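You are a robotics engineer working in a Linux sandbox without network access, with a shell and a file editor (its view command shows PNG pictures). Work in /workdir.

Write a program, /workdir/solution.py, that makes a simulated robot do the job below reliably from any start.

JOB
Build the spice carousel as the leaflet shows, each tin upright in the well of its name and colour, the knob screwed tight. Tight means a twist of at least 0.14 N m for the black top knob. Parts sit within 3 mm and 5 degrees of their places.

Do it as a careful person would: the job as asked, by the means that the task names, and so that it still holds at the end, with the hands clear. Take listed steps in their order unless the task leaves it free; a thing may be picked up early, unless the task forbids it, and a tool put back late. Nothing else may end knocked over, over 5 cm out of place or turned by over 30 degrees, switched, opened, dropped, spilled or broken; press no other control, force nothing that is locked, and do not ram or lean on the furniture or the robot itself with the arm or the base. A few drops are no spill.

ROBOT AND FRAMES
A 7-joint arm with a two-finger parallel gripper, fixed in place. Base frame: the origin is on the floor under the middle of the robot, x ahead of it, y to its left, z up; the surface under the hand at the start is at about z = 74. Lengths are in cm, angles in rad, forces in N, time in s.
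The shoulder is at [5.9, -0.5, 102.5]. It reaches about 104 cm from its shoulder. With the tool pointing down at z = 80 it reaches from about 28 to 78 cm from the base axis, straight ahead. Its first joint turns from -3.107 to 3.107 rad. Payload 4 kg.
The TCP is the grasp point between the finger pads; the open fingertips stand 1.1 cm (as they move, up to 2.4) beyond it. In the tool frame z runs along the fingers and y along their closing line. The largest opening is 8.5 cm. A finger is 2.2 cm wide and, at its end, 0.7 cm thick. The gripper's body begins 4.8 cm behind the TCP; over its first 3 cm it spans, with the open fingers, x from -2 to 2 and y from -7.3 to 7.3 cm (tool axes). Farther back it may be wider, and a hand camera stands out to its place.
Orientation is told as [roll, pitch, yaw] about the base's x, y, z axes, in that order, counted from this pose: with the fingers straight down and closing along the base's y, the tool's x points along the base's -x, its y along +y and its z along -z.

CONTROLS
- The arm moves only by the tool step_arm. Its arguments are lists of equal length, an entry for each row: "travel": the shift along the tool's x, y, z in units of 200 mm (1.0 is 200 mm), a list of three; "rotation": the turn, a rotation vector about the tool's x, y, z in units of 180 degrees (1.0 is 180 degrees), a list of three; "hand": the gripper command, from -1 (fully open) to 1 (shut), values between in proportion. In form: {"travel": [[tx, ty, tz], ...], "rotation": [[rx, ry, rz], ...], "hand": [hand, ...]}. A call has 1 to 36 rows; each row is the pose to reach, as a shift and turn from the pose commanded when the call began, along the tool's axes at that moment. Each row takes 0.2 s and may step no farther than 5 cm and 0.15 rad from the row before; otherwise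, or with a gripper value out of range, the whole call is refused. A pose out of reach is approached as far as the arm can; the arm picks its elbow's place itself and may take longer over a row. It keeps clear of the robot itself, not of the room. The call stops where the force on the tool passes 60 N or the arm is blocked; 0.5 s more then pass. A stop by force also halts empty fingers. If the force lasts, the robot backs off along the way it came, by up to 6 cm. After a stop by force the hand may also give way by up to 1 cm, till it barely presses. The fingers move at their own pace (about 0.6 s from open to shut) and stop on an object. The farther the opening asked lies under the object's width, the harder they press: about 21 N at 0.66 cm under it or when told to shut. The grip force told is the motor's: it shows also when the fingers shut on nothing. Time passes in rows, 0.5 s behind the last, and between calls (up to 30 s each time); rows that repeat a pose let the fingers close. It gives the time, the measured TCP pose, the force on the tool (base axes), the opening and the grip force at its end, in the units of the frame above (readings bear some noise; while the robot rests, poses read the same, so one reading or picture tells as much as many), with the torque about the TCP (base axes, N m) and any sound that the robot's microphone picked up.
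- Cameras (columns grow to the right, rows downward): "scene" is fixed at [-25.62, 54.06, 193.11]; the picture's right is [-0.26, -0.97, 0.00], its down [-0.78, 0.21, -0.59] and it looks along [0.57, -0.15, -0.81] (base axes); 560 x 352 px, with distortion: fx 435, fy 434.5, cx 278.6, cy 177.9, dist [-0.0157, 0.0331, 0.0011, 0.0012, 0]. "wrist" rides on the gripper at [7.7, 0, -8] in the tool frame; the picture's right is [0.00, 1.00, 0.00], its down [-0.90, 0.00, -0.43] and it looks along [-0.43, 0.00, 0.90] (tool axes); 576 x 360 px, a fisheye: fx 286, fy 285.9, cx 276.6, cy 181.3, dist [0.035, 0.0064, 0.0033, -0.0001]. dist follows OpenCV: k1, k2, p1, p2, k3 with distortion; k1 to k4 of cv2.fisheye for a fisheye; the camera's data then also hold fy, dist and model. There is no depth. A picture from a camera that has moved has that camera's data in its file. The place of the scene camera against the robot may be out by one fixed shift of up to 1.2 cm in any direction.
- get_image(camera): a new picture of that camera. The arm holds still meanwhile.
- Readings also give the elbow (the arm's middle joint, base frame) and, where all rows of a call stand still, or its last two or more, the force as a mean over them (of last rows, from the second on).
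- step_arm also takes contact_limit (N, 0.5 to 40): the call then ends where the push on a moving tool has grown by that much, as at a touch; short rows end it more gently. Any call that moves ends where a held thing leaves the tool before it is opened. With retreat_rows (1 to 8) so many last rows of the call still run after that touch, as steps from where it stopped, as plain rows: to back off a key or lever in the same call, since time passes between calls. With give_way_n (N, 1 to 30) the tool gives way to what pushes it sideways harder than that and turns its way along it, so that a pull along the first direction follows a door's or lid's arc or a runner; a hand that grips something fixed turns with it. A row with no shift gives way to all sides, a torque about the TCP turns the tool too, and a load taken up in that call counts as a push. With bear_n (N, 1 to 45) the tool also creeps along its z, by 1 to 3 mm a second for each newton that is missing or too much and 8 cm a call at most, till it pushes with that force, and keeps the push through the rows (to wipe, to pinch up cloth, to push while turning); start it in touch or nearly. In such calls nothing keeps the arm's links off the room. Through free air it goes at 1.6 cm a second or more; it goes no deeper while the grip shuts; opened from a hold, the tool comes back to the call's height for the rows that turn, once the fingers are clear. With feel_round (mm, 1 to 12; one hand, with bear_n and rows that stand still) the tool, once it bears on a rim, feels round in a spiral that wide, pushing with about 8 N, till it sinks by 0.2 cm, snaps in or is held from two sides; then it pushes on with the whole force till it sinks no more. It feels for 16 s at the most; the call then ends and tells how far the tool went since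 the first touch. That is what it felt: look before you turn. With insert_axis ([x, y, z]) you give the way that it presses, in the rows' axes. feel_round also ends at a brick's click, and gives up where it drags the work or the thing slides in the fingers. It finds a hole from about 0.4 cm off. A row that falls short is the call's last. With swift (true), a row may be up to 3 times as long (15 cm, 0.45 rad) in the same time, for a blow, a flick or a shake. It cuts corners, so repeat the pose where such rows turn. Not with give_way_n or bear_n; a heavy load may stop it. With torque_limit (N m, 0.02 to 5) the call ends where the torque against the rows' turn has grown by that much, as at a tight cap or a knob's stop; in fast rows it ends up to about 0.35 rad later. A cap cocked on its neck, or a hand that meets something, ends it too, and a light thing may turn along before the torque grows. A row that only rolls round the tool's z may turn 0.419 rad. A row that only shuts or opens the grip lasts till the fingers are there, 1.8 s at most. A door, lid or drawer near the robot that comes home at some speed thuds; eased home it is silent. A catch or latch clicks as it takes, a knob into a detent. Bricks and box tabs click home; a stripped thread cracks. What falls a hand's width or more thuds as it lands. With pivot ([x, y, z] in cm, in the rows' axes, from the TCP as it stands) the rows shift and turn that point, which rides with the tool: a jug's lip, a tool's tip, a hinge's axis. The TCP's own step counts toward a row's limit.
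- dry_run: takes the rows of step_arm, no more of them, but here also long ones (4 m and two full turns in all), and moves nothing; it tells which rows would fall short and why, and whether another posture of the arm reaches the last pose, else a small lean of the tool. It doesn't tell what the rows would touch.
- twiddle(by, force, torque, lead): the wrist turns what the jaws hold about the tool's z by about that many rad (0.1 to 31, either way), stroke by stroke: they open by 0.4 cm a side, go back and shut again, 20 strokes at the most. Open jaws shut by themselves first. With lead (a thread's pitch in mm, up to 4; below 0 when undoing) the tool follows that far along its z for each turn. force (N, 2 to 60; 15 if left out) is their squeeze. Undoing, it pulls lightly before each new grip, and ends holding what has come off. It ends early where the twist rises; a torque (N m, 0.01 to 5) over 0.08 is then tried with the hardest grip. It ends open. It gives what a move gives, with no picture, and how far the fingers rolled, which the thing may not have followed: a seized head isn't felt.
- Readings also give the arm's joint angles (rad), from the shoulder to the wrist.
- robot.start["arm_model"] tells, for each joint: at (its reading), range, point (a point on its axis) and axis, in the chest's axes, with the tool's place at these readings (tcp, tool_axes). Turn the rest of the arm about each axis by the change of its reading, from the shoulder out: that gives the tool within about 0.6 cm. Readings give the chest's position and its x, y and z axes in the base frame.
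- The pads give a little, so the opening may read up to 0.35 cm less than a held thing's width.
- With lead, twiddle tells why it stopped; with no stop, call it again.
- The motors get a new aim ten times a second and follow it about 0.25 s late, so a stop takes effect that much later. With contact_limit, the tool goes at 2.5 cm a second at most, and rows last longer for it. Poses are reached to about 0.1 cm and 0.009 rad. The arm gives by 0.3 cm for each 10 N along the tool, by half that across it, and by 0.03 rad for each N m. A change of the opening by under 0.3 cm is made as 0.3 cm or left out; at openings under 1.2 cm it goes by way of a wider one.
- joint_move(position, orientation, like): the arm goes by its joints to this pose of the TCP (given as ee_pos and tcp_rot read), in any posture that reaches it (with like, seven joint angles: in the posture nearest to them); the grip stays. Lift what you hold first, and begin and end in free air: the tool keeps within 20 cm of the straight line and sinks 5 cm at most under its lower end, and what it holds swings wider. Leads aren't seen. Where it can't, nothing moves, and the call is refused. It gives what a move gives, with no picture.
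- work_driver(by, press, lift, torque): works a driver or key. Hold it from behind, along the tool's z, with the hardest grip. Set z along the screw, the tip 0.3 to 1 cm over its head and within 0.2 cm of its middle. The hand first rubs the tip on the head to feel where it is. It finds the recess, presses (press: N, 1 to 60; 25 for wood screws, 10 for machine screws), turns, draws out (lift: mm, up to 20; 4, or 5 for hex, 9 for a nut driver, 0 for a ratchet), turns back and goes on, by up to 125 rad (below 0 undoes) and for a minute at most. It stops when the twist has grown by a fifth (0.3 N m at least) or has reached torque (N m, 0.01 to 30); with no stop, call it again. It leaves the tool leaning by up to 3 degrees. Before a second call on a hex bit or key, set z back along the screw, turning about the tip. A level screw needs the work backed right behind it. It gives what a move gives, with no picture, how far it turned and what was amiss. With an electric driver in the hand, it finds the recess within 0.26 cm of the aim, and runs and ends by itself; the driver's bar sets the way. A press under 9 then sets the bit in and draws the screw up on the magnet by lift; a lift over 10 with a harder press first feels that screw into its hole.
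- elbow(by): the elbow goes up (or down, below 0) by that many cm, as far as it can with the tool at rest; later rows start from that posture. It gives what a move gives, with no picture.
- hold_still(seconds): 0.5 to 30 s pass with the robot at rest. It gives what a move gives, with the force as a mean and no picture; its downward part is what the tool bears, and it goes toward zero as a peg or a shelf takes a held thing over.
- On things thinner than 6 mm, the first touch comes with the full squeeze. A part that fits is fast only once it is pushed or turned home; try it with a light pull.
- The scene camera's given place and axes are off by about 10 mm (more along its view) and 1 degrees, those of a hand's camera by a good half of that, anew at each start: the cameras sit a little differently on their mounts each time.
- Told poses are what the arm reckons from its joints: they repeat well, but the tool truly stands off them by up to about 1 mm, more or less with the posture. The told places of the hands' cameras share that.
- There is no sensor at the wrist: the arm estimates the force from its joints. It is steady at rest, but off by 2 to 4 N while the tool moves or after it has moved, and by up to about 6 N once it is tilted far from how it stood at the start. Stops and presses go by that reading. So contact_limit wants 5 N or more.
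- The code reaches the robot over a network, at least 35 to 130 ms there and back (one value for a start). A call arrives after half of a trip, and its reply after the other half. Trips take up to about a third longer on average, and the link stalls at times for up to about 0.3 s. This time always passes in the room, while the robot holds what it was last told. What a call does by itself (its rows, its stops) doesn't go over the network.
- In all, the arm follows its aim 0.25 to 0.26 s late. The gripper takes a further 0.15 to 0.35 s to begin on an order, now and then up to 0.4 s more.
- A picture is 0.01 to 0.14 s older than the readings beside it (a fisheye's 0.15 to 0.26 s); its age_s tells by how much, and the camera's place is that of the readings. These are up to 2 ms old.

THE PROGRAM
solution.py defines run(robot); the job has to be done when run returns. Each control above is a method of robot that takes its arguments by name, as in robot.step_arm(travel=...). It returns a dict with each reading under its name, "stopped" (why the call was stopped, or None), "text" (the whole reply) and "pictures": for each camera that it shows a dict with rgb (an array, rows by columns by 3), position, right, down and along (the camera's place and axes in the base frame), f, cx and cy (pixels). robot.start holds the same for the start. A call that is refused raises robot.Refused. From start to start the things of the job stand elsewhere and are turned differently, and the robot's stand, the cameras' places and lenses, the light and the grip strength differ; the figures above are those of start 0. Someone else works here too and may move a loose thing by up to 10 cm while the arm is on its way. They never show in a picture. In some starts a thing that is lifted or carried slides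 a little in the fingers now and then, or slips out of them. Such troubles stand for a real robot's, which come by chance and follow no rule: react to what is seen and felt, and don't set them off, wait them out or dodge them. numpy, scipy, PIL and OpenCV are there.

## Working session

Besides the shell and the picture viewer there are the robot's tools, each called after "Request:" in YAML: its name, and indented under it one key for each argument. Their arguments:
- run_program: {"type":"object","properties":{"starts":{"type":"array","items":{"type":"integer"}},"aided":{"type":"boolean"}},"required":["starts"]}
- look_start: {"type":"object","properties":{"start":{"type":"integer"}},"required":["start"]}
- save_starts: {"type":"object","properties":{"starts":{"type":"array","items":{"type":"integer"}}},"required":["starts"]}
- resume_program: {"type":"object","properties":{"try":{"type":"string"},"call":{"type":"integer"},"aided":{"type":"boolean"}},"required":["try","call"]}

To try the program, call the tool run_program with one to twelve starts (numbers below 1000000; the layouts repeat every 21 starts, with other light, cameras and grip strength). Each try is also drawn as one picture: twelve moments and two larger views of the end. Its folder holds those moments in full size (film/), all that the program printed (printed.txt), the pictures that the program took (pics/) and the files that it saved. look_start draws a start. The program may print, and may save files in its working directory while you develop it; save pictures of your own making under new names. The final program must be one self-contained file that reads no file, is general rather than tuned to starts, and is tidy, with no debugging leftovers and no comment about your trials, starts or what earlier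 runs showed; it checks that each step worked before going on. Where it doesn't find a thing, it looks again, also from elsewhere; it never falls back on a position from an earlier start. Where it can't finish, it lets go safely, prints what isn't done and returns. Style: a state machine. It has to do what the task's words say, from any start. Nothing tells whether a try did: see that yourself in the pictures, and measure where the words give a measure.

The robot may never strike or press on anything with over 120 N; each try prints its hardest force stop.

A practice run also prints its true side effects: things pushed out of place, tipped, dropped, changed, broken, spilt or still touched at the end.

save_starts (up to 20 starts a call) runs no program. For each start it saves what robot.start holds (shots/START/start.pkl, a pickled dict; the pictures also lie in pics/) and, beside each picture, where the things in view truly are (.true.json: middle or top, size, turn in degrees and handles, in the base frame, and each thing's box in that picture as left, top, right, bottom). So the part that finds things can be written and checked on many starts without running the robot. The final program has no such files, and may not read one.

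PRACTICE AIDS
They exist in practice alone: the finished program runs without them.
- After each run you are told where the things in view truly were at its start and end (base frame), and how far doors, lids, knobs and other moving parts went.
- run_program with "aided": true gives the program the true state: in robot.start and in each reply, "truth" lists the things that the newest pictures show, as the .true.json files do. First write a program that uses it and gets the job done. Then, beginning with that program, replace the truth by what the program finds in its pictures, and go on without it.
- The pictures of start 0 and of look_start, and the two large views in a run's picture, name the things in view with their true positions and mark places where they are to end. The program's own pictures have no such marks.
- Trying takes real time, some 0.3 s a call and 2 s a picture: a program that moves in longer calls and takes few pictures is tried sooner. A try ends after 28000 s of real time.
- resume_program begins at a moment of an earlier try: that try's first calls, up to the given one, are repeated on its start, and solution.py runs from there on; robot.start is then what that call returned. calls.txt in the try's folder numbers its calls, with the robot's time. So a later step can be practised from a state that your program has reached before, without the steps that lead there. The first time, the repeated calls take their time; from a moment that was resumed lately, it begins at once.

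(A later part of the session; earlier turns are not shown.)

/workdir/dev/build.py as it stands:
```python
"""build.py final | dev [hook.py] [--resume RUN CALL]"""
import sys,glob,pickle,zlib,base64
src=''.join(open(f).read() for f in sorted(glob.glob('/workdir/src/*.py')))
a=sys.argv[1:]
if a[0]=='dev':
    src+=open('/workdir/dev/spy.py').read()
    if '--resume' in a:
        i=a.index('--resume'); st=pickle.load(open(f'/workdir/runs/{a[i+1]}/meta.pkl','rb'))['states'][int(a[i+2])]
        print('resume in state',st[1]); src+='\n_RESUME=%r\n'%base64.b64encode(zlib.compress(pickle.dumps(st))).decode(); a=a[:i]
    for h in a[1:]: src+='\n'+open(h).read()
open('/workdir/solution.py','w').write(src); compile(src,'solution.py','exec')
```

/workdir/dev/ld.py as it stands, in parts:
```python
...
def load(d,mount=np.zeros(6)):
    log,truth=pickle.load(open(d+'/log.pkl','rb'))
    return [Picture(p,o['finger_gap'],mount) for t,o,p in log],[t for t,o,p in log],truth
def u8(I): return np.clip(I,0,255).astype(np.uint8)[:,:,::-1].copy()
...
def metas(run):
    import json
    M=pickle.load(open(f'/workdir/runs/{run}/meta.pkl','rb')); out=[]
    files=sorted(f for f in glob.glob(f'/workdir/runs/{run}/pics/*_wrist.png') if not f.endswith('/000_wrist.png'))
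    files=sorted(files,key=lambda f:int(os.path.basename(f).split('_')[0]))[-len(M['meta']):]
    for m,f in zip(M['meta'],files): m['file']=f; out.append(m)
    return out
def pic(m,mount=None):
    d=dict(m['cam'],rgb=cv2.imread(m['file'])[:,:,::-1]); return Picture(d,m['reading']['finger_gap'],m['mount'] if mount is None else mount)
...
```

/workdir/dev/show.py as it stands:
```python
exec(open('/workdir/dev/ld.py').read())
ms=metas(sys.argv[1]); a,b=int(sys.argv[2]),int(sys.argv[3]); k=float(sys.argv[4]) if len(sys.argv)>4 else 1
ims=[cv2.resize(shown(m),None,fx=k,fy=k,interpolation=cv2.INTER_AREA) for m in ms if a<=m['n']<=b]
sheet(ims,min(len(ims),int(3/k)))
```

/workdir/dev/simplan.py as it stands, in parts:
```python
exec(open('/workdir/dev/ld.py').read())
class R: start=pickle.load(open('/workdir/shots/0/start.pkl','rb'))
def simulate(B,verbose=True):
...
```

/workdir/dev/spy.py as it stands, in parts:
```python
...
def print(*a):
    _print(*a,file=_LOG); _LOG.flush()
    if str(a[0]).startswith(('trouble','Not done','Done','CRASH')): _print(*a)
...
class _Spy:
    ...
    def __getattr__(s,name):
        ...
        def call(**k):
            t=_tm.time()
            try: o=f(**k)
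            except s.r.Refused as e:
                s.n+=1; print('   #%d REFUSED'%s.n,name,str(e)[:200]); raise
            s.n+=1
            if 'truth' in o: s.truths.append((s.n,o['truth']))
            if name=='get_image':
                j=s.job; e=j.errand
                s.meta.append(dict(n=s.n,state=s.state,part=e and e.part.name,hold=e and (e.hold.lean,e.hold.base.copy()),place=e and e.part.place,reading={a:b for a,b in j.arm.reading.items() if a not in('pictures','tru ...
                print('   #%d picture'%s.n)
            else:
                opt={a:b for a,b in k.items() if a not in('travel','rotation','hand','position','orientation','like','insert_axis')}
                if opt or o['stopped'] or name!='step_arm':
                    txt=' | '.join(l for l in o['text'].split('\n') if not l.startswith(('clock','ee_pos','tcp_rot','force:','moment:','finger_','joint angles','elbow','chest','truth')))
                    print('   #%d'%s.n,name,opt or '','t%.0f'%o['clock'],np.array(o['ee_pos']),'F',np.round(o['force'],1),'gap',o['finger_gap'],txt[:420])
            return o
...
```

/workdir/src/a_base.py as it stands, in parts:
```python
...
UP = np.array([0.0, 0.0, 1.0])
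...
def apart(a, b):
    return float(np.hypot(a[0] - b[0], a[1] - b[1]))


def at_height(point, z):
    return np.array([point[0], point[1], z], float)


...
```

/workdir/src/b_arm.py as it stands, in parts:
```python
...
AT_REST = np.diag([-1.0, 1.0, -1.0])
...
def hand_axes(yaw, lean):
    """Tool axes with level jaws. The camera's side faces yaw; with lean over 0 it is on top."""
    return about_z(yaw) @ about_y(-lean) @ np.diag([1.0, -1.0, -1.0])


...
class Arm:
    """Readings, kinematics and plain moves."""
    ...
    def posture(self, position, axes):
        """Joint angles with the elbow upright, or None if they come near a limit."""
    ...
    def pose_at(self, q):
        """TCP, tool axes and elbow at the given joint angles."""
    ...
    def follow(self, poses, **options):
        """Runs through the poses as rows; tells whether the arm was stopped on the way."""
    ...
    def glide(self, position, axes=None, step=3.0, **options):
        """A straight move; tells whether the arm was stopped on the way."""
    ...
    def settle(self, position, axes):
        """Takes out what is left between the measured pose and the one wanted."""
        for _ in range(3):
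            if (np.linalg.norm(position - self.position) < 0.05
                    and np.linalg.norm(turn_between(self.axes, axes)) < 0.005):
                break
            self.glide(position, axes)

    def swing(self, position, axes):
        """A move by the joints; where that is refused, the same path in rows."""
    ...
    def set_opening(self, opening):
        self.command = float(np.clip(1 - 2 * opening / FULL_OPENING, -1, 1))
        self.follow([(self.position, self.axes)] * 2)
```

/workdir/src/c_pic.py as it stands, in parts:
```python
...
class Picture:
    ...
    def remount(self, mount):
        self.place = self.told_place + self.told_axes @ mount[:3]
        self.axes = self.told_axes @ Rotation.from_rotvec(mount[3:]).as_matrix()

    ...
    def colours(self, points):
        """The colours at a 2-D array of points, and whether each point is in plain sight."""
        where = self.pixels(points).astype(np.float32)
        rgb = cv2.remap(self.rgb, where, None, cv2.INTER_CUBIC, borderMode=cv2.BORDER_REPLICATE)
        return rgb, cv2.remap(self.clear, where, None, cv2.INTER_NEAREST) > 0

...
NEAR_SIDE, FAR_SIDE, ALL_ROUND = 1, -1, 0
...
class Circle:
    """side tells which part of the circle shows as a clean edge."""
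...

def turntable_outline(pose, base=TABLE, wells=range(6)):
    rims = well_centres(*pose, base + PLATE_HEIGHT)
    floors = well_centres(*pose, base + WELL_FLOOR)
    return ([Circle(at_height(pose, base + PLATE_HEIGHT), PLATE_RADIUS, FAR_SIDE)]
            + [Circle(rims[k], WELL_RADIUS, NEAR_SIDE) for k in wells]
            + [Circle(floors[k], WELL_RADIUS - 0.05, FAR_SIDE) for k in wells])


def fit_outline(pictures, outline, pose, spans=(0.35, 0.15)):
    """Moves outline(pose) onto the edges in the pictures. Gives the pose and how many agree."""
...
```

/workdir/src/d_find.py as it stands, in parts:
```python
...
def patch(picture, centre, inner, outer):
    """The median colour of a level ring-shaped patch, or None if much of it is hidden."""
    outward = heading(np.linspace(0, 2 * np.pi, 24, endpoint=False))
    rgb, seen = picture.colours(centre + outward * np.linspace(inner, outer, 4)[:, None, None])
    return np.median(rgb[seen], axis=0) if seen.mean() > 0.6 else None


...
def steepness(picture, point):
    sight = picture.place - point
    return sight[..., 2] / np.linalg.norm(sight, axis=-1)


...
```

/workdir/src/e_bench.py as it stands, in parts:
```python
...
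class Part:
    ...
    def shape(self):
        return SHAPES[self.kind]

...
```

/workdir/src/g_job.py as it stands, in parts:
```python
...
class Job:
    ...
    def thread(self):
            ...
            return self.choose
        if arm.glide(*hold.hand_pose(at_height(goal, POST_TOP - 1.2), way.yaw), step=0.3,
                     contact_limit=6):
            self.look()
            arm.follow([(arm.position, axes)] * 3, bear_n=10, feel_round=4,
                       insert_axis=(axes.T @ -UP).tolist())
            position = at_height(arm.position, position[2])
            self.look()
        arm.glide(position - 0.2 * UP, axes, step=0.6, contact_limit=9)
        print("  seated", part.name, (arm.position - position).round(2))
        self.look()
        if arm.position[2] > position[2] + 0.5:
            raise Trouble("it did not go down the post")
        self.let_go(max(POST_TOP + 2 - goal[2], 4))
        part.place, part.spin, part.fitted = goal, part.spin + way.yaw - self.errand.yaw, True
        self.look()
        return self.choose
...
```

View /workdir/v/a.png

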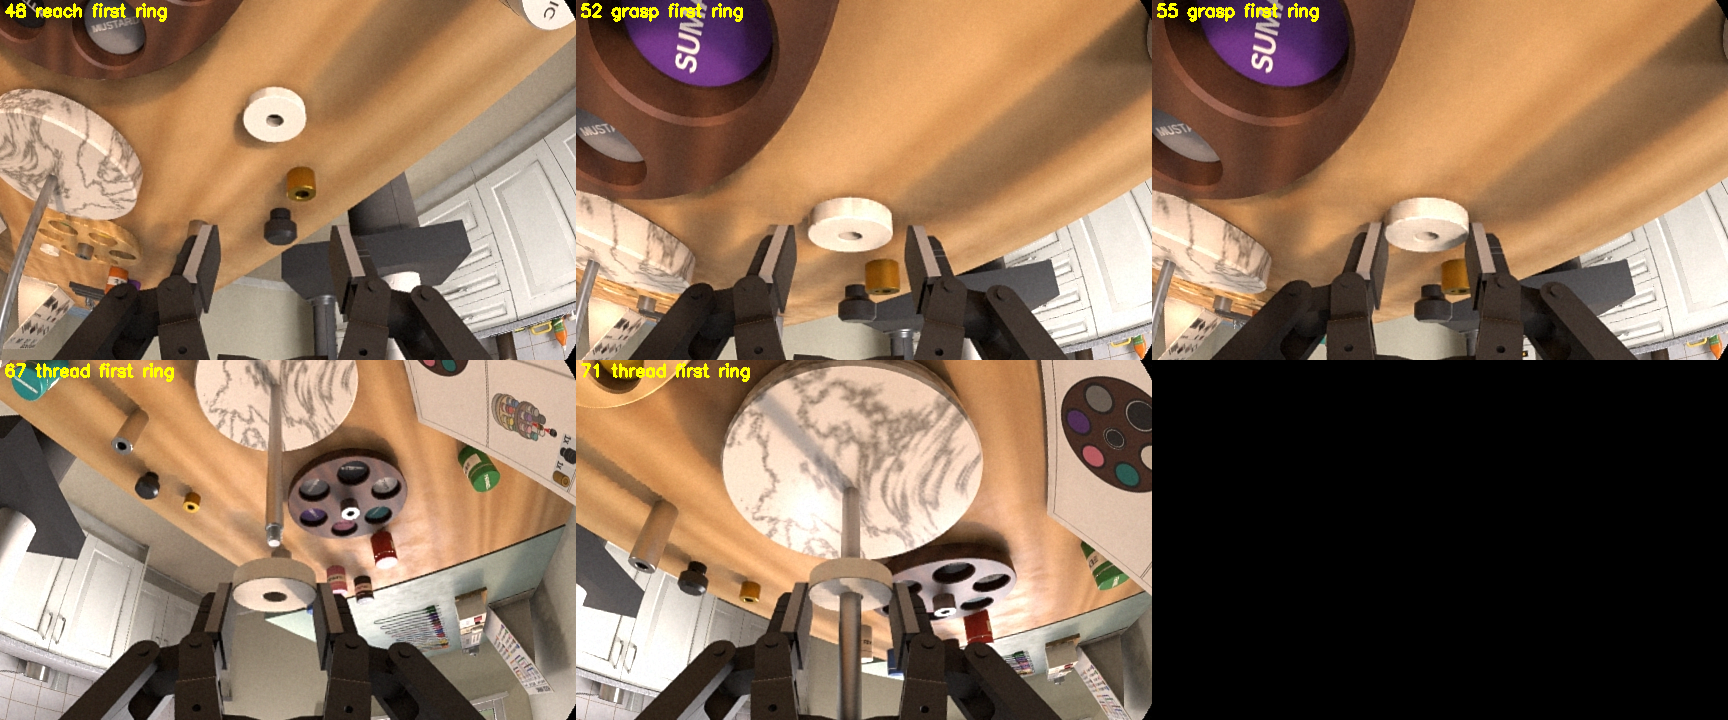

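View /workdir/runs/009_start9/film.png

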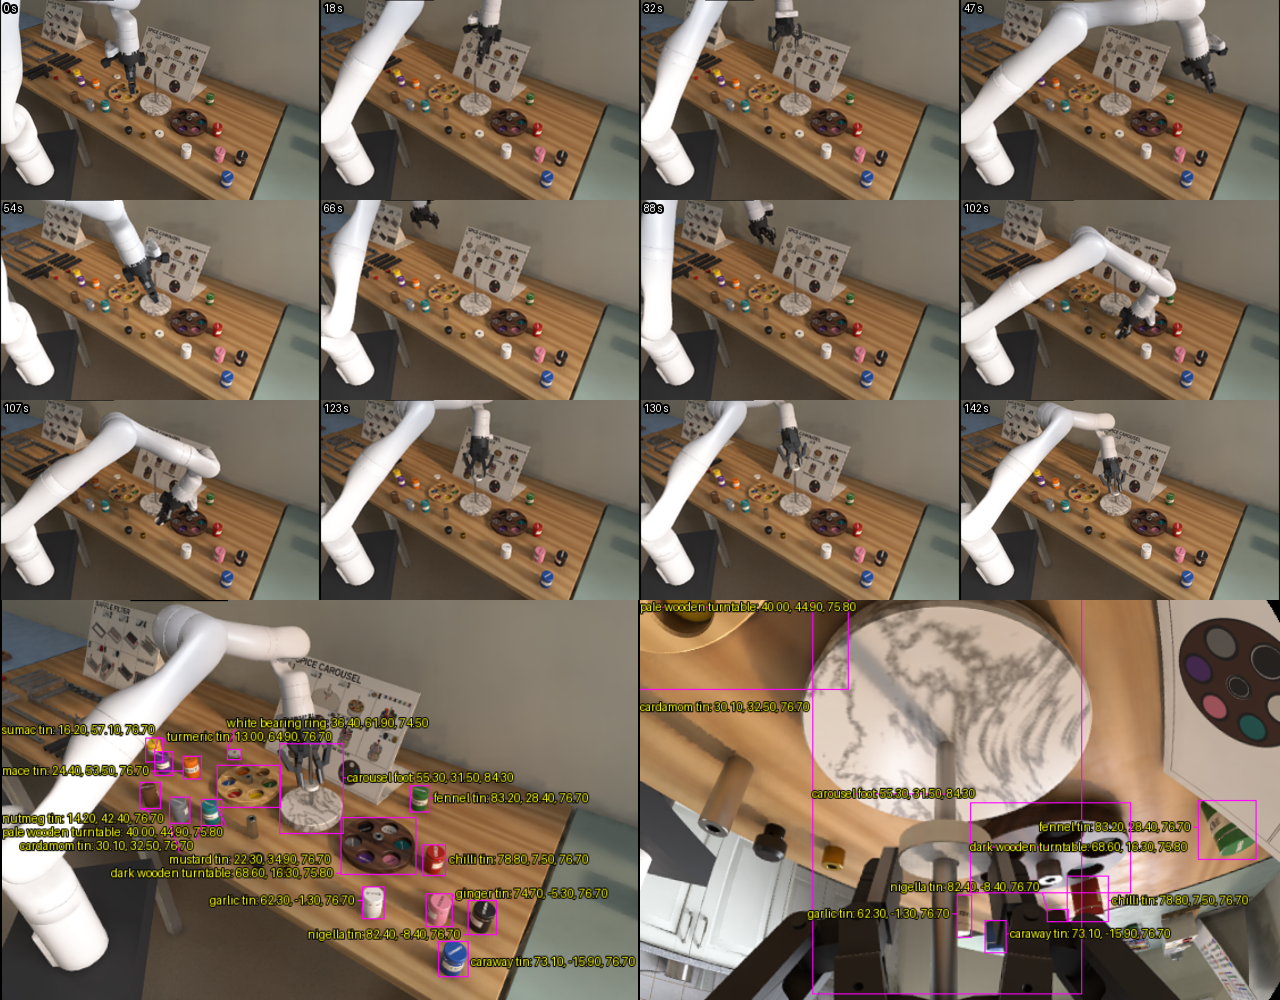

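```bash
cd /workdir; ls runs/009_start9/film; tail -32 runs/009_start9/calls.txt | tr '\n' ';'; cat > /tmp/t.py <<'E'
exec(open('dev/ld.py').read())
for m in metas('009_start9')[-5:]:
    r=m['reading']; print(m['n'],m['file'][-14:],r['ee_pos'],r['tcp_rot'],r['joint angles'],r['force'],r['moment'],r['finger_force'],m['hold'])
M=pickle.load(open('runs/009_start9/meta.pkl','rb'))
for n,T in M['truths'][-12:]:
    print(n,[(t['name'][:8],t['centre'],t['tilt']) for t in T if 'foot' in t['name'] or 'ring' in t['name']])
E
python3 /tmp/t.py
```

```text
00_0s.png
01_18s.png
02_32s.png
03_47s.png
04_54s.png
05_66s.png
06_88s.png
07_102s.png
08_107s.png
09_123s.png
10_130s.png
11_142s.png
39 70.4 s step_arm;40 70.5 s get_image;41 88.2 s step_arm;42 91.6 s joint_move;43 93.4 s step_arm;44 94.3 s step_arm;45 95.3 s step_arm;46 96.3 s step_arm;47 97.1 s step_arm;48 97.2 s get_image;49 98.2 s step_arm;50 101.7 s step_arm;51 102.5 s step_arm;52 102.6 s get_image;53 104.5 s step_arm;54 105.3 s step_arm;55 105.3 s get_image;56 107.3 s step_arm;57 109.4 s step_arm;58 116.1 s step_arm;59 122.7 s step_arm;60 127.8 s step_arm;61 128.8 s step_arm;62 129.8 s step_arm;63 130.8 s step_arm;64 131.7 s step_arm;65 132.5 s step_arm;66 132.6 s get_image;67 135.6 s step_arm;68 141.2 s step_arm;69 142.0 s step_arm;70 142.1 s get_image;48 /058_wrist.png [54.3, 11.49, 84.64] [0.0, -0.524, 2.856] [0.119, 0.997, 0.019, 1.031, -0.206, 1.604, -0.346] [-1.9, -2.7, -0.6] [0.25, -0.18, -0.27] 0.1 (np.float64(-0.5235987755982988), array([0.96, 0.  , 2.56]))
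52 /063_wrist.png [54.14, 11.57, 76.7] [0.0, -0.524, 2.856] [0.12, 1.103, 0.017, 1.073, -0.209, 1.457, -0.318] [-1.9, -2.6, -0.1] [0.01, -0.27, -0.16] 0.1 (np.float64(-0.5235987755982988), array([0.96, 0.  , 2.56]))
55 /066_wrist.png [54.14, 11.57, 76.7] [0.0, -0.524, 2.856] [0.12, 1.103, 0.017, 1.073, -0.209, 1.457, -0.318] [-1.8, -2.6, 0.0] [0.01, -0.26, -0.15] 38.7 (np.float64(-0.5235987755982988), array([0.96, 0.  , 2.56]))
67 /082_wrist.png [55.23, 31.85, 99.27] [0.002, -0.524, -1.393] [0.747, 0.977, -0.162, 0.602, 0.562, 1.88, 0.977] [1.2, 0.3, -1.0] [-0.04, 0.19, -0.12] 38.2 (np.float64(-0.5235987755982988), array([0.96, 0.  , 2.56]))
71 /087_wrist.png [55.22, 31.91, 84.95] [0.0, -0.52, -1.4] [0.731, 1.075, -0.162, 0.859, 0.545, 1.569, 0.808] [0.8, 3.6, 0.4] [-0.07, -0.05, 0.04] 38.3 (np.float64(-0.5235987755982988), array([0.96, 0.  , 2.56]))
60 [('carousel', [55.2, 31.6, 84.3], 0), ('white be', [36.4, 61.9, 74.5], 0)]
61 [('carousel', [55.2, 31.6, 84.3], 0), ('white be', [36.4, 61.9, 74.5], 0)]
62 [('carousel', [55.2, 31.6, 84.3], 0), ('white be', [36.4, 61.9, 74.5], 0)]
63 [('carousel', [55.2, 31.6, 84.3], 0), ('white be', [36.4, 61.9, 74.5], 0)]
64 [('carousel', [55.2, 31.6, 84.3], 0), ('white be', [36.4, 61.9, 74.5], 0)]
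65 [('carousel', [55.2, 31.6, 84.3], 0), ('white be', [36.4, 61.9, 74.5], 0)]
66 [('carousel', [55.2, 31.6, 84.3], 0), ('white be', [36.4, 61.9, 74.5], 0)]
67 [('carousel', [55.2, 31.6, 84.3], 0), ('white be', [36.4, 61.9, 74.5], 0)]
68 [('carousel', [55.2, 31.6, 84.3], 0), ('white be', [36.4, 61.9, 74.5], 0)]
69 [('carousel', [55.3, 31.5, 84.3], 0), ('white be', [36.4, 61.9, 74.5], 0)]
70 [('carousel', [55.3, 31.5, 84.3], 0), ('white be', [36.4, 61.9, 74.5], 0)]
71 [('carousel', [55.3, 31.5, 84.3], 0), ('white be', [36.4, 61.9, 74.5], 0)]
```

```bash
cd /workdir; cat > /tmp/t.py <<'E'
exec(open('dev/ld.py').read())
ms=metas('009_start9'); ims=[]
for m in ms:
    p=pic(m)
    if m['n']>20 and m['n']<60 and m['n'] not in (40,48): continue
    pose,n=fit_outline([p],foot_outline,m['foot'][:2],(.5,.25,.15)) if m['foot'] is not None else (0,0)
    print(m['n'],m['state'],pose,n,p.place)
for m in ms[-2:]:
    p=pic(m); f=at_height([55.25,31.55],0); d=f-p.place; d[2]=0; d/=np.linalg.norm(d); s=np.cross(UP,d)
    z,y=np.meshgrid(np.arange(98,75,-1/36),np.arange(-3,3,1/36),indexing='ij')
    I=u8(p.colours(f+y[...,None]*s+z[...,None]*UP)[0])
    for k in (-.48,.48): I[::6,int((k+3)*36)]=(0,0,255)
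    I[int((98-94.6)*36),::6]=(0,0,255)
    ims.append(I)
m=ms[-2]; I=cv2.resize(cv2.imread(m['file'])[130:268,215:335],None,fx=6,fy=6,interpolation=cv2.INTER_CUBIC)
cv2.imwrite('v/a.png',np.hstack(ims+[I[:ims[0].shape[0]]]))
E
python3 /tmp/t.py
```

```text
4 find_foot 0 0 [ 48.93  16.44 128.04]
7 calibrate [55.44 30.78] 48 [ 52.21  29.17 113.96]
10 calibrate [54.7  31.01] 48 [ 52.3   29.24 114.05]
13 calibrate [54.66 31.  ] 56 [ 54.75  30.75 114.01]
16 survey [55.48 31.41] 48 [ 71.99  18.92 115.31]
19 survey [55.36 31.4 ] 0 [ 86.63   4.59 115.33]
40 survey [55.3  31.52] 49 [ 47.04  50.22 115.24]
48 reach [55.45 31.17] 36 [65.51  8.05 88.39]
67 thread [55.4  31.42] 72 [ 53.29  43.44 103.02]
71 thread [55.35 31.5 ] 60 [53.36 43.53 88.71]
```

View /workdir/v/a.png

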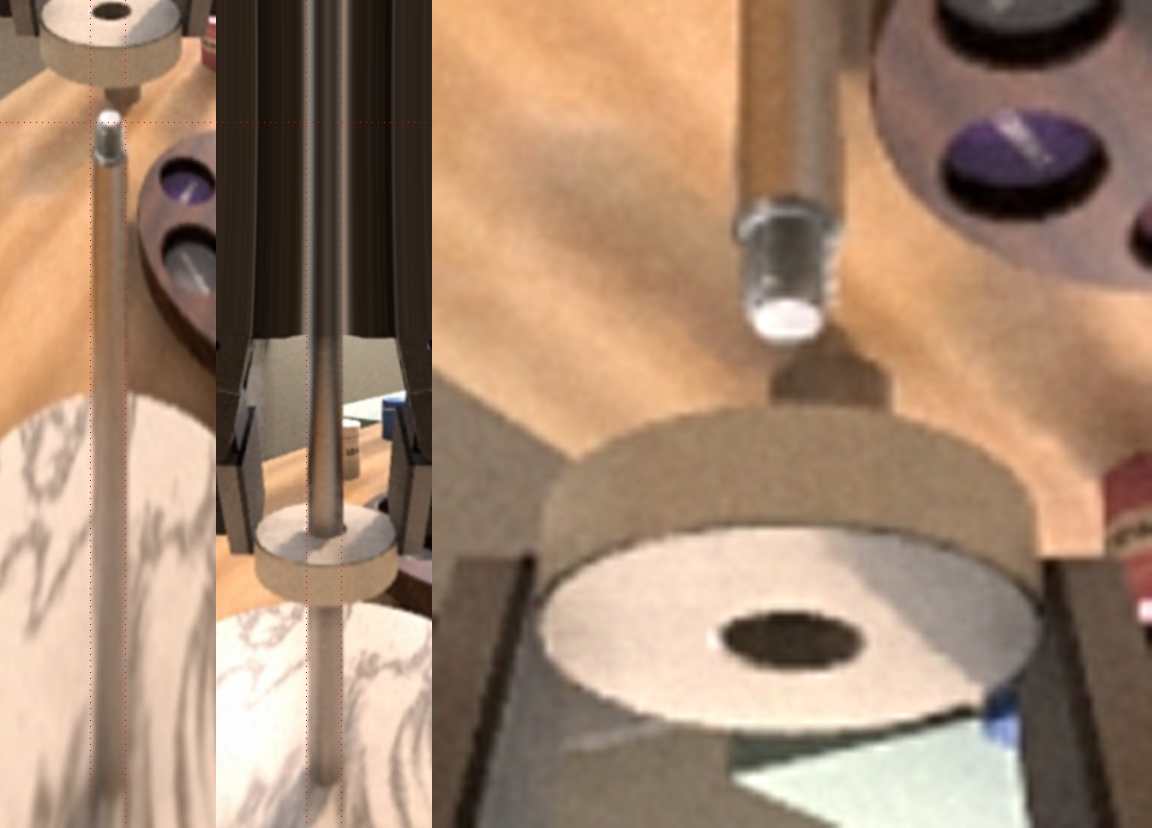

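```bash
cd /workdir; cat > /tmp/t.py <<'E'
exec(open('dev/ld.py').read())
M=pickle.load(open('/tmp/M.pkl','rb'))
class R: start=pickle.load(open('shots/0/start.pkl','rb'))
A=Arm(R)
for d,v in M.items():
    log,T=pickle.load(open(d+'/log.pkl','rb')); P,tags,T=load(d,v[:6]); obs=[]
    tins=[t for t in T if t['name'].endswith('tin')]; things=[(np.array(t['centre'][:2]),79.5) for t in tins]
    others=[t for t in T if 'turntable' in t['name'] or 'foot' in t['name'] or 'ring' in t['name']]
    things+=[(np.array(t['centre'][:2]),76.5 if 'foot' in t['name'] else 75 if 'ring' in t['name'] else 75.4) for t in others]
    for i,p in enumerate(P):
        if i==0: continue
        for k,(xy,z) in enumerate(things):
            c=at_height(xy,z)
            if steepness(p,c)<.8 or patch(p,c,1,2.5) is None: continue
            if z in(79.5,75):
                pose,n=fit_outline([p],lambda q:[Circle(at_height(q,z),q[2],ALL_ROUND)],[*xy,1.98],(.4,.15))
                if n<30 or abs(pose[2]-1.98)>.07: continue
            elif z==76.5:
                pose,n=fit_outline([p],foot_outline,xy,(.5,.2,.15))
                if n<40: continue
            else:
                g=min(v[12:].reshape(-1,3),key=lambda g:apart(g,xy)); pose,n=fit_outline([p],turntable_outline,g,(.3,.15))
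                if n<200: continue
            obs.append((i,k,(at_height(pose,z)-p.place)@p.axes))
    def res(x,free,prior):
        out=[]; cams={}
        for i,p in enumerate(P):
            p.remount(x[:6]); q=np.array(log[i][1]['joint angles']); p0,a0,_=A.pose_at(q); p1,a1,_=A.pose_at(q+x[6:13])
            D=a1@a0.T; cams[i]=(p1+D@(p.place-p0),D@p.axes)
        for i,k,r in obs:
            c,a=cams[i]; w=a@r; xy,z=things[k]; z=z+x[13]*(z==79.5)
            out.append((c+w*(z-c[2])/w[2])[:2]-xy-(x[14+2*k:16+2*k]))
        return np.concatenate([np.ravel(out)/.03,x[6:13]/prior,[x[13]/.03],x[14:]/(3 if free else .03)])
    x0=np.r_[v[:6],np.zeros(8+2*len(things))]
    print(d,len(obs),'mount',v[:3],v[3:6]*1000)
    for free,prior in((0,1e-6),(0,.003),(1,1e-6),(1,.003)):
        f=least_squares(res,x0,args=(free,prior),loss='soft_l1',x_scale='jac'); r=f.fun[:2*len(obs)]*.03
        print('  free',free,'rms %.3f'%np.sqrt(np.mean(np.clip(r,-.2,.2)**2)),'mount',f.x[:3],f.x[3:6]*1000,'dq',f.x[6:13]*1000,'mean shift',f.x[14:].reshape(-1,2).mean(0))
E
python3 /tmp/t.py
```

```text
runs/008_start0 40 mount [ 1.14  0.19 -0.11] [ 3.69 -3.98 -0.21]
  free 0 rms 0.042 mount [ 1.09  0.27 -0.18] [ 4.68 -3.55 -0.35] dq [ 0.  0. -0.  0. -0.  0. -0.] mean shift [ 0.03 -0.02]
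  free 0 rms 0.029 mount [ 1.17  0.2  -0.28] [ 2.83 -4.6  -0.73] dq [ 2.82  2.6   1.74 -0.29 -0.55 -0.09 -0.05] mean shift [-0. -0.]
  free 1 rms 0.029 mount [ 1.17  0.12 -0.2 ] [ 1.64 -4.8  -0.19] dq [ 0.  0.  0.  0. -0.  0. -0.] mean shift [ 0.08 -0.03]
  free 1 rms 0.026 mount [ 1.14  0.19 -0.35] [ 1.97 -3.89 -0.52] dq [ 0.14  4.31  1.2  -1.56 -0.62 -0.01  0.01] mean shift [ 0.06 -0.07]
runs/008_start1 54 mount [ 0.05  0.42 -0.97] [ 6.68 -5.87 -3.24]
  free 0 rms 0.035 mount [ 0.07  0.35 -1.06] [ 5.38 -6.56 -3.27] dq [ 0. -0. -0. -0. -0. -0. -0.] mean shift [-0.08  0.04]
  free 0 rms 0.023 mount [ 0.07  0.42 -1.13] [ 5.75 -6.55 -3.77] dq [-0.91  2.64 -1.12 -3.35 -0.12  0.11  0.06] mean shift [-0.02  0.01]
  free 1 rms 0.026 mount [ 0.09  0.44 -1.06] [ 6.88 -7.01 -3.19] dq [ 0. -0. -0. -0.  0. -0. -0.] mean shift [-0.12  0.07]
  free 1 rms 0.021 mount [ 0.08  0.44 -1.12] [ 6.25 -6.78 -3.79] dq [-0.04  1.98 -1.59 -2.59 -0.06  0.03  0.07] mean shift [-0.02  0.07]
runs/008_start3 53 mount [-0.01 -0.12 -0.  ] [ 5.1   0.31 -4.4 ]
  free 0 rms 0.032 mount [ 0.   -0.05 -0.17] [ 6.23 -0.09 -4.34] dq [ 0. -0. -0. -0. -0. -0. -0.] mean shift [ 0.01 -0.06]
  free 0 rms 0.029 mount [ 0.01  0.   -0.16] [ 7.17 -0.1  -4.66] dq [-0.29  2.24 -0.23 -3.9  -0.55  2.56  0.08] mean shift [ 0.02 -0.03]
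  free 1 rms 0.029 mount [ 0.02 -0.03 -0.16] [ 6.61 -0.5  -4.32] dq [-0. -0.  0. -0. -0. -0.  0.] mean shift [ 0.01 -0.08]
  free 1 rms 0.026 mount [ 0.   -0.03 -0.19] [ 6.24 -0.09 -4.99] dq [-0.07  2.9  -0.88 -3.58 -0.59  1.6   0.05] mean shift [0.   0.01]
runs/008_start4 51 mount [ 0.2  -0.33 -1.17] [14.13  0.63 -2.1 ]
  free 0 rms 0.034 mount [ 0.09 -0.42 -1.31] [11.43  2.78 -2.24] dq [ 0.  0. -0.  0. -0.  0. -0.] mean shift [ 0.02 -0.04]
  free 0 rms 0.032 mount [ 0.13 -0.39 -1.36] [11.57  2.48 -2.45] dq [ 1.08  2.84  0.33 -2.62 -0.27  1.28 -0.1 ] mean shift [ 0.01 -0.02]
  free 1 rms 0.030 mount [ 0.13 -0.43 -1.3 ] [11.43  2.48 -2.34] dq [ 0.  0.  0. -0.  0. -0. -0.] mean shift [ 0.05 -0.07]
  free 1 rms 0.029 mount [ 0.17 -0.42 -1.34] [11.15  1.36 -1.59] dq [ 0.21  1.57  1.7  -1.43  0.72  0.35 -0.1 ] mean shift [ 0.11 -0.15]
runs/008_start7 44 mount [ 0.1   0.43 -0.55] [0.48 3.55 2.79]
  free 0 rms 0.044 mount [-0.12  0.42 -0.65] [-0.18  7.93  2.94] dq [ 0.  0. -0. -0. -0. -0. -0.] mean shift [ 0.03 -0.05]
  free 0 rms 0.036 mount [ 0.02  0.5  -0.69] [1.78 5.62 1.11] dq [ 0.54  0.93 -0.21  0.21 -1.33 -0.8  -0.17] mean shift [ 0.02 -0.01]
  free 1 rms 0.034 mount [ 0.02  0.46 -0.64] [1.17 5.64 2.44] dq [ 0. -0. -0. -0. -0. -0. -0.] mean shift [ 0.06 -0.09]
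  free 1 rms 0.032 mount [ 0.03  0.45 -0.72] [0.33 5.25 2.75] dq [ 0.12  1.19  0.48 -0.13  0.17 -1.69 -0.19] mean shift [ 0.12 -0.09]
runs/008_start9 41 mount [ 0.24 -0.07 -1.27] [ 7.54 -1.97 -5.57]
  free 0 rms 0.055 mount [-0.01 -0.16 -1.39] [ 4.87  2.1  -6.57] dq [ 0. -0. -0. -0. -0. -0.  0.] mean shift [ 0.03 -0.04]
  free 0 rms 0.040 mount [ 0.12 -0.08 -1.37] [ 6.96  1.11 -7.55] dq [ 0.69  0.25 -0.16 -0.59 -1.7   0.19 -0.07] mean shift [ 0.02 -0.01]
  free 1 rms 0.032 mount [ 0.18 -0.13 -1.37] [ 6.03 -0.28 -5.94] dq [ 0. -0.  0. -0. -0. -0. -0.] mean shift [ 0.09 -0.13]
  free 1 rms 0.029 mount [ 0.19 -0.19 -1.42] [ 3.99 -0.49 -6.14] dq [ 0.19  0.51  1.4  -0.25 -0.4  -1.66 -0.08] mean shift [ 0.18 -0.12]
```

```bash
cd /workdir; sed -i "s/s.n+=1; print('   #%d REFUSED'/print('   #%d REFUSED'/" dev/spy.py; sed -i 's/step=0.6, contact_limit=9)/step=0.6, contact_limit=20)/' src/g_job.py; python3 dev/build.py dev --resume 009_start9 56
```

```text
resume in state thread
```

Request:
resume_program:
  try: "009_start9"
  call: 56
  aided: true

```text
start 9: the program ran to its end; ended at 155 s after 21 calls; force stops 0; side effects: spice foot is still touched; spice bearing1 is still touched; picture: runs/010_start9/film.png
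truly, at the start (base frame, cm): carousel foot middle [55.2, 31.6, 84.3], turned 33.0 degrees; chilli tin middle [78.8, 7.5, 76.7], turned 70.0 degrees; turmeric tin middle [13.0, 64.9, 76.7], turned -69.0 degrees; fennel tin middle [83.2, 28.4, 76.7], turned -39.0 degrees; nutmeg tin middle [14.2, 42.4, 76.7], turned -174.0 degrees; mace tin middle [24.4, 53.5, 76.7], turned 5.0 degrees; caraway tin middle [73.1, -15.9, 76.7], turned 19.0 degrees; pale wooden turntable middle [40.0, 44.9, 75.8], turned -45.0 degrees; white bearing ring middle [36.4, 61.9, 74.5], turned -29.0 degrees; sumac tin middle [16.2, 57.1, 76.7], turned -34.0 degrees; ginger tin middle [74.7, -5.3, 76.7], turned -133.0 degrees; cardamom tin middle [30.1, 32.5, 76.7], turned -41.0 degrees; garlic tin middle [62.3, -1.3, 76.7], turned 164.0 degrees; nigella tin middle [82.4, -8.4, 76.7], turned -127.0 degrees; mustard tin middle [22.3, 34.9, 76.7], turned 141.0 degrees; dark wooden turntable middle [68.6, 16.3, 75.8], turned -45.0 degrees
truly, at the end (base frame, cm): carousel foot middle [55.3, 31.5, 84.3], turned 33.0 degrees; chilli tin middle [78.8, 7.5, 76.7], turned 70.0 degrees; turmeric tin middle [13.0, 64.9, 76.7], turned -69.0 degrees; fennel tin middle [83.2, 28.4, 76.7], turned -39.0 degrees; nutmeg tin middle [14.2, 42.4, 76.7], turned -174.0 degrees; mace tin middle [24.4, 53.5, 76.7], turned 5.0 degrees; caraway tin middle [73.1, -15.9, 76.7], turned 19.0 degrees; pale wooden turntable middle [40.0, 44.9, 75.8], turned -45.0 degrees; white bearing ring middle [36.4, 61.9, 74.5], turned -29.0 degrees; sumac tin middle [16.2, 57.1, 76.7], turned -34.0 degrees; ginger tin middle [74.7, -5.3, 76.7], turned -133.0 degrees; cardamom tin middle [30.1, 32.5, 76.7], turned -41.0 degrees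; garlic tin middle [62.3, -1.3, 76.7], turned 164.0 degrees; nigella tin middle [82.4, -8.4, 76.7], turned -127.0 degrees; mustard tin middle [22.3, 34.9, 76.7], turned 141.0 degrees; dark wooden turntable middle [68.6, 16.3, 75.8], turned -45.0 degrees
trouble: it did not go down the post
Done in 34 s, 76 calls, fitted 0
```

```bash
cd /workdir; cut -c1-420 runs/010_start9/log.txt; ls runs/010_start9/pics; head -60 runs/010_start9/calls.txt | tail -6;  python3 dev/show.py 010_start9 44 99
```

```text
   #57 hold_still {'seconds': 0.5} t108 [54.14 11.58 84.71] F [-2.2 -1.9 -1.7] gap 4.0 mean force: [-2.22, -1.88, -1.73]
== thread after #57 ('first ring', -30, '') 1s
   #58 REFUSED joint_move it found no way there; nothing moved
   #67 picture
   #68 step_arm {'contact_limit': 6} t137 [55.24 31.83 96.29] F [-0.3  0.6  1.4] gap 4.0 joints allow a turn about the tool's z of: [4.363, -2.269] | stopped in row 12: the force on the tool changed by as much as was asked; the commanded pose now lies on the row's line, as far along as the tool got
   #70 picture
   #71 step_arm {'bear_n': 10, 'feel_round': 4} t150 [55.22 31.93 88.27] F [-0.7  3.3  0.3] gap 4.0 mean force: [-0.65, 3.54, 1.34] | joints allow a turn about the tool's z of: [4.363, -2.269]
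   #73 picture
   #74 step_arm {'contact_limit': 20} t154 [55.2  31.94 84.88] F [-0.2  2.5  1. ] gap 4.0 joints allow a turn about the tool's z of: [4.363, -2.443] | stopped in row 10: the force on the tool changed by as much as was asked; the commanded pose now lies on the row's line, as far along as the tool got
  seated first ring [-0.02  0.01  5.69]
   #76 picture
trouble: it did not go down the post
Done in 34 s, 76 calls, fitted 0
084_wrist.json
084_wrist.png
087_wrist.json
087_wrist.png
091_wrist.json
091_wrist.png
094_wrist.json
094_wrist.png
55 105.3 s get_image
56 107.3 s step_arm
57 108.4 s hold_still
58 110.5 s step_arm
59 117.2 s step_arm
60 123.7 s step_arm
```

View /workdir/v/a.png

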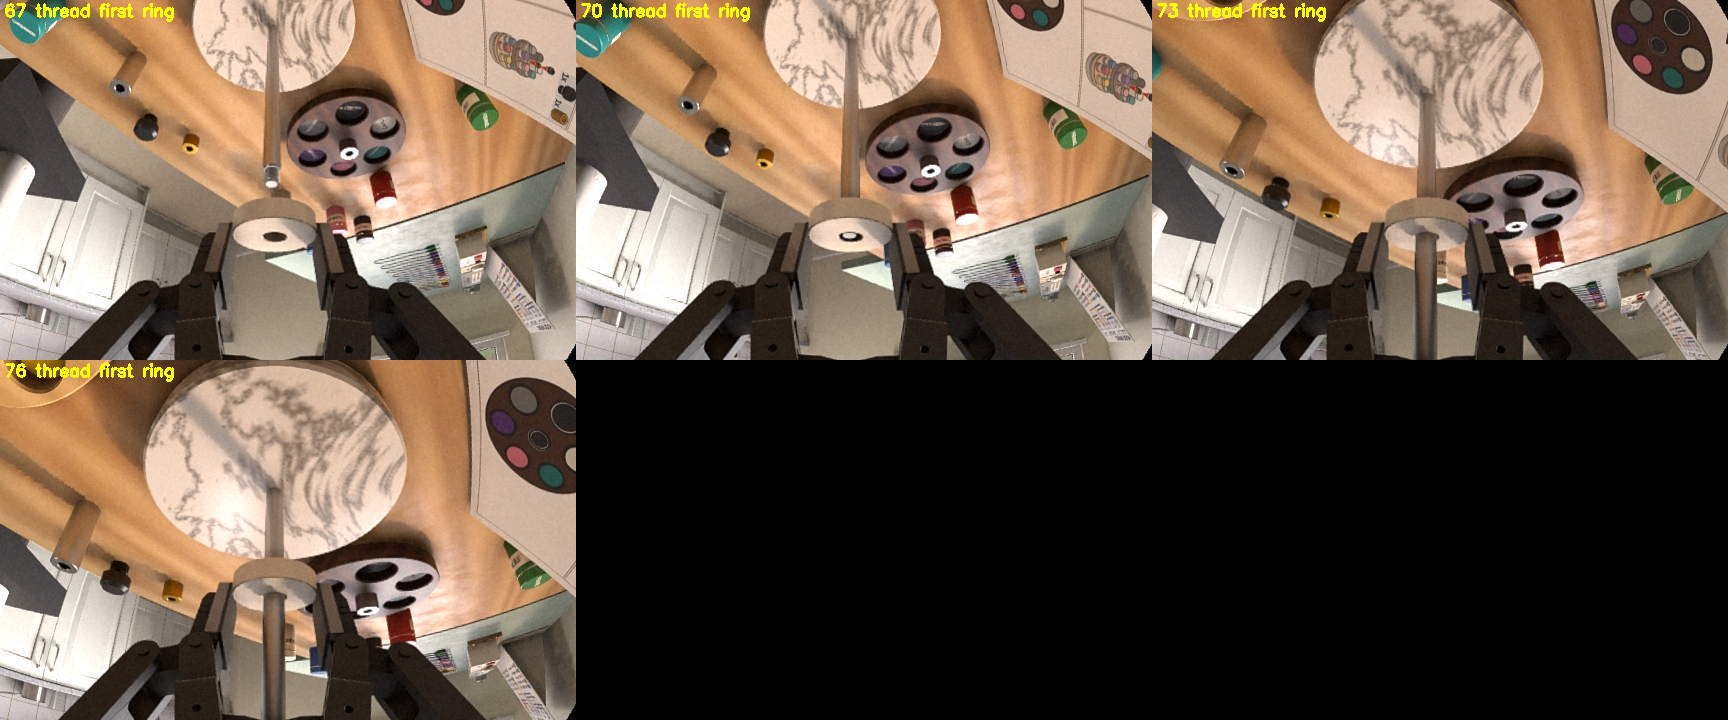

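```bash
cd /workdir; ls runs/010_start9/film; python3 - <<'E'
import cv2,glob,numpy as np
f=sorted(glob.glob('runs/010_start9/film/*'))[-1]; I=cv2.imread(f); print(I.shape)
J=cv2.imread('runs/009_start9/film/03_47s.png'); K=cv2.imread('runs/009_start9/film/07_102s.png')
s=I.shape[1]/640
def crop(I,x,y,w=130,h=170): return cv2.resize(I[int(y*s):int((y+h)*s),int(x*s):int((x+w)*s)],(w*4,h*4),interpolation=cv2.INTER_CUBIC)
cv2.imwrite('v/a.png',np.hstack([crop(I,240,70),crop(J,430,30),crop(K,290,130)]))
E
```

```text
00_0s.png
01_18s.png
02_32s.png
03_47s.png
04_54s.png
05_66s.png
06_88s.png
07_102s.png
08_107s.png
09_124s.png
10_131s.png
11_155s.png
(400, 640, 3)
```

View /workdir/v/a.png

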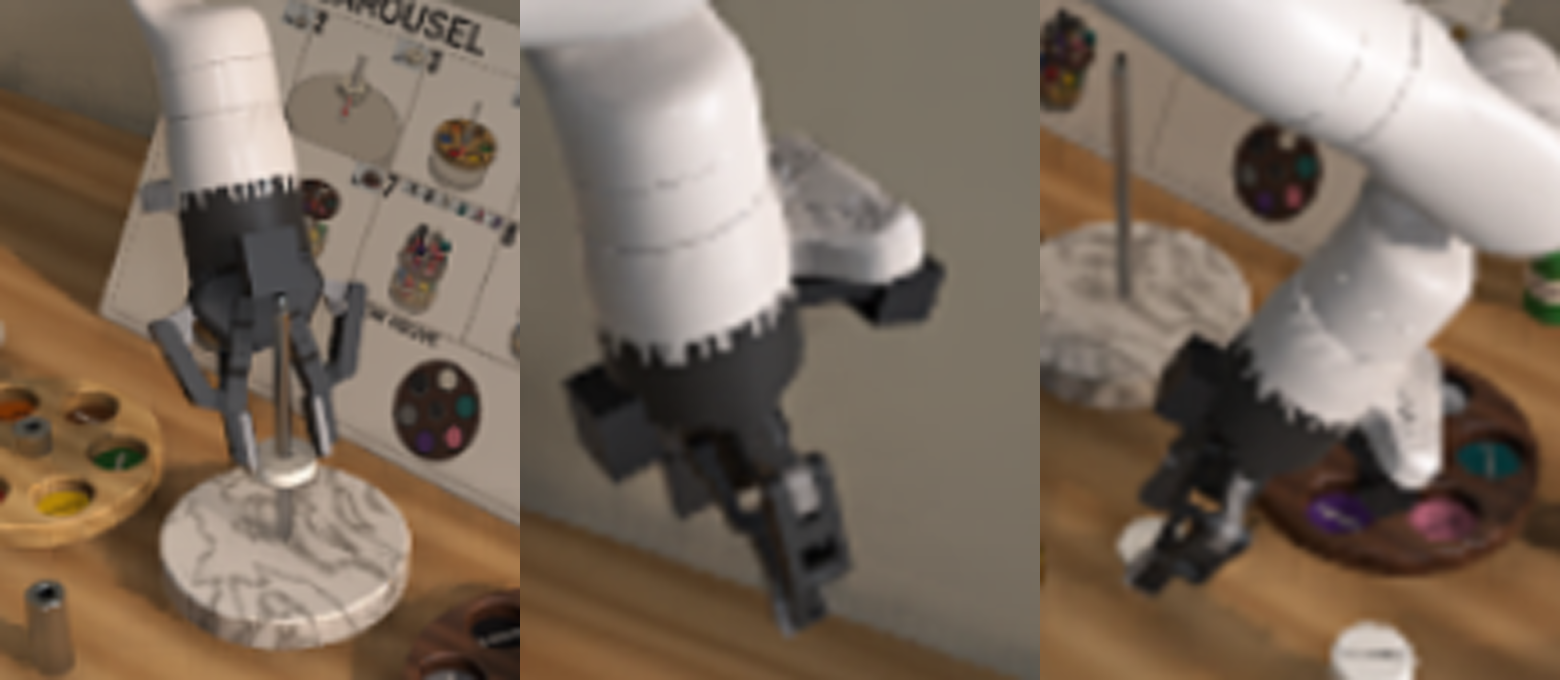

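```bash
cd /workdir; cat > /tmp/h.py <<'E'
def run(robot):
    import pickle
    A=Arm(robot); S=robot.start['pictures']['scene']; out=[]
    A.glide(at_height(A.position,118)); A.set_opening(4.8)
    c=np.array(S['position']); al=np.array(S['along']); ri=np.array(S['right']); dn=np.array(S['down'])
    z=-ri
    for y in (al,dn,-al,-dn):
        y=y-z*(y@z); y/=np.linalg.norm(y); z=z/np.linalg.norm(z); R=np.array([np.cross(y,z),y,z]).T
        p=c+al*48+z*9
        try:
            A.reading=robot.joint_move(position=p.tolist(),orientation=Rotation.from_matrix(R@AT_REST.T).as_euler('xyz').tolist())
        except robot.Refused as e: print('trouble',e); continue
        A.follow([(A.position,A.axes)]*2)
        out.append((A.position,A.axes,robot.get_image(camera='scene')['pictures']['scene']))
    pickle.dump(out,open('hand.pkl','wb'))
E
python3 dev/build.py dev /tmp/h.py
```

```text
(no output)
```

Request:
run_program:
  starts: [5]
  aided: true

```text
start 5: the program ran to its end; ended at 3 s after 6 calls; force stops 0; side effects: none; picture: runs/011_start5/film.png
truly, at the start (base frame, cm): carousel foot middle [49.7, 19.8, 84.3], turned 136.0 degrees; chilli tin middle [75.9, -5.2, 76.7], turned 172.0 degrees; turmeric tin middle [39.9, 8.4, 76.7], turned 130.0 degrees; fennel tin middle [84.7, -2.9, 76.7], turned -138.0 degrees; nutmeg tin middle [26.6, 62.2, 76.7], turned 2.0 degrees; mace tin middle [37.1, 58.3, 76.7], turned -80.0 degrees; caraway tin middle [44.1, 3.1, 76.7], turned 95.0 degrees; pale wooden turntable middle [40.1, 37.3, 75.8], turned -44.0 degrees; white bearing ring middle [17.6, 34.8, 74.5], turned -177.0 degrees; sumac tin middle [7.2, 43.5, 76.7], turned 139.0 degrees; ginger tin middle [78.4, -16.1, 76.7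], turned 119.0 degrees; cardamom tin middle [27.4, 50.2, 76.7], turned 1.0 degrees; garlic tin middle [65.9, -15.3, 76.7], turned -154.0 degrees; nigella tin middle [94.6, 1.7, 76.7], turned -54.0 degrees; mustard tin middle [19.6, 56.7, 76.7], turned -157.0 degrees; dark wooden turntable middle [67.5, 10.0, 75.8], turned -47.0 degrees
truly, at the end (base frame, cm): carousel foot middle [49.7, 19.8, 84.3], turned 136.0 degrees; chilli tin middle [75.9, -5.2, 76.7], turned 172.0 degrees; turmeric tin middle [39.9, 8.4, 76.7], turned 130.0 degrees; fennel tin middle [84.7, -2.9, 76.7], turned -138.0 degrees; nutmeg tin middle [26.6, 62.2, 76.7], turned 2.0 degrees; mace tin middle [37.1, 58.3, 76.7], turned -80.0 degrees; caraway tin middle [44.1, 3.1, 76.7], turned 95.0 degrees; pale wooden turntable middle [40.1, 37.3, 75.8], turned -44.0 degrees; white bearing ring middle [17.6, 34.8, 74.5], turned -177.0 degrees; sumac tin middle [7.2, 43.5, 76.7], turned 139.0 degrees; ginger tin middle [78.4, -16.1, 76.7], turned 119.0 degrees; cardamom tin middle [27.4, 50.2, 76.7], turned 1.0 degrees; garlic tin middle [65.9, -15.3, 76.7], turned -154.0 degrees; nigella tin middle [94.6, 1.7, 76.7], turned -54.0 degrees; mustard tin middle [19.6, 56.7, 76.7], turned -157.0 degrees; dark wooden turntable middle [67.5, 10.0, 75.8], turned -47.0 degrees
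trouble it found no way there; nothing moved
trouble it found no way there; nothing moved
trouble it found no way there; nothing moved
trouble it found no way there; nothing moved
```

```bash
cd /workdir; cat > /tmp/h.py <<'E'
def run(robot):
    import pickle
    A=Arm(robot); S=robot.start['pictures']['scene']; out=[]
    A.glide(at_height(A.position,118)); A.set_opening(4.8)
    c=np.array(S['position']); al=np.array(S['along']); ri=np.array(S['right']); dn=np.array(S['down'])
    z=-ri/np.linalg.norm(ri)
    A.swing(A.shoulder+[40,40,20],hand_axes(.8,.6))
    for y in (al,dn,-al,-dn):
        y=y-z*(y@z); y/=np.linalg.norm(y); R=np.array([np.cross(y,z),y,z]).T
        p=c+al*56+z*14
        q=A.posture(p,R)
        if q is None: print('trouble none'); continue
        A.swing(p,R); A.settle(p,R)
        A.follow([(A.position,A.axes)]*2)
        out.append((A.position,A.axes,robot.get_image(camera='scene')['pictures']['scene']))
    pickle.dump(out,open('hand.pkl','wb'))
E
python3 dev/build.py dev /tmp/h.py; cat > /tmp/t.py <<'E'
exec(open('dev/ld.py').read())
class R: start=pickle.load(open('shots/5/start.pkl','rb'))
A=Arm(R); S=R.start['pictures']['scene']
c=np.array(S['position']); al=np.array(S['along']); ri=np.array(S['right']); dn=np.array(S['down']); z=-ri/np.linalg.norm(ri)
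for y in (al,dn,-al,-dn):
    y=y-z*(y@z); y/=np.linalg.norm(y); Rr=np.array([np.cross(y,z),y,z]).T
    p=c+al*56+z*14; print(p,A.posture(p,Rr))
E
python3 /tmp/t.py
```

```text
[ 46.55 -17.86 120.98] None
[ 46.55 -17.86 120.98] None
[ 46.55 -17.86 120.98] None
[ 46.55 -17.86 120.98] None
```

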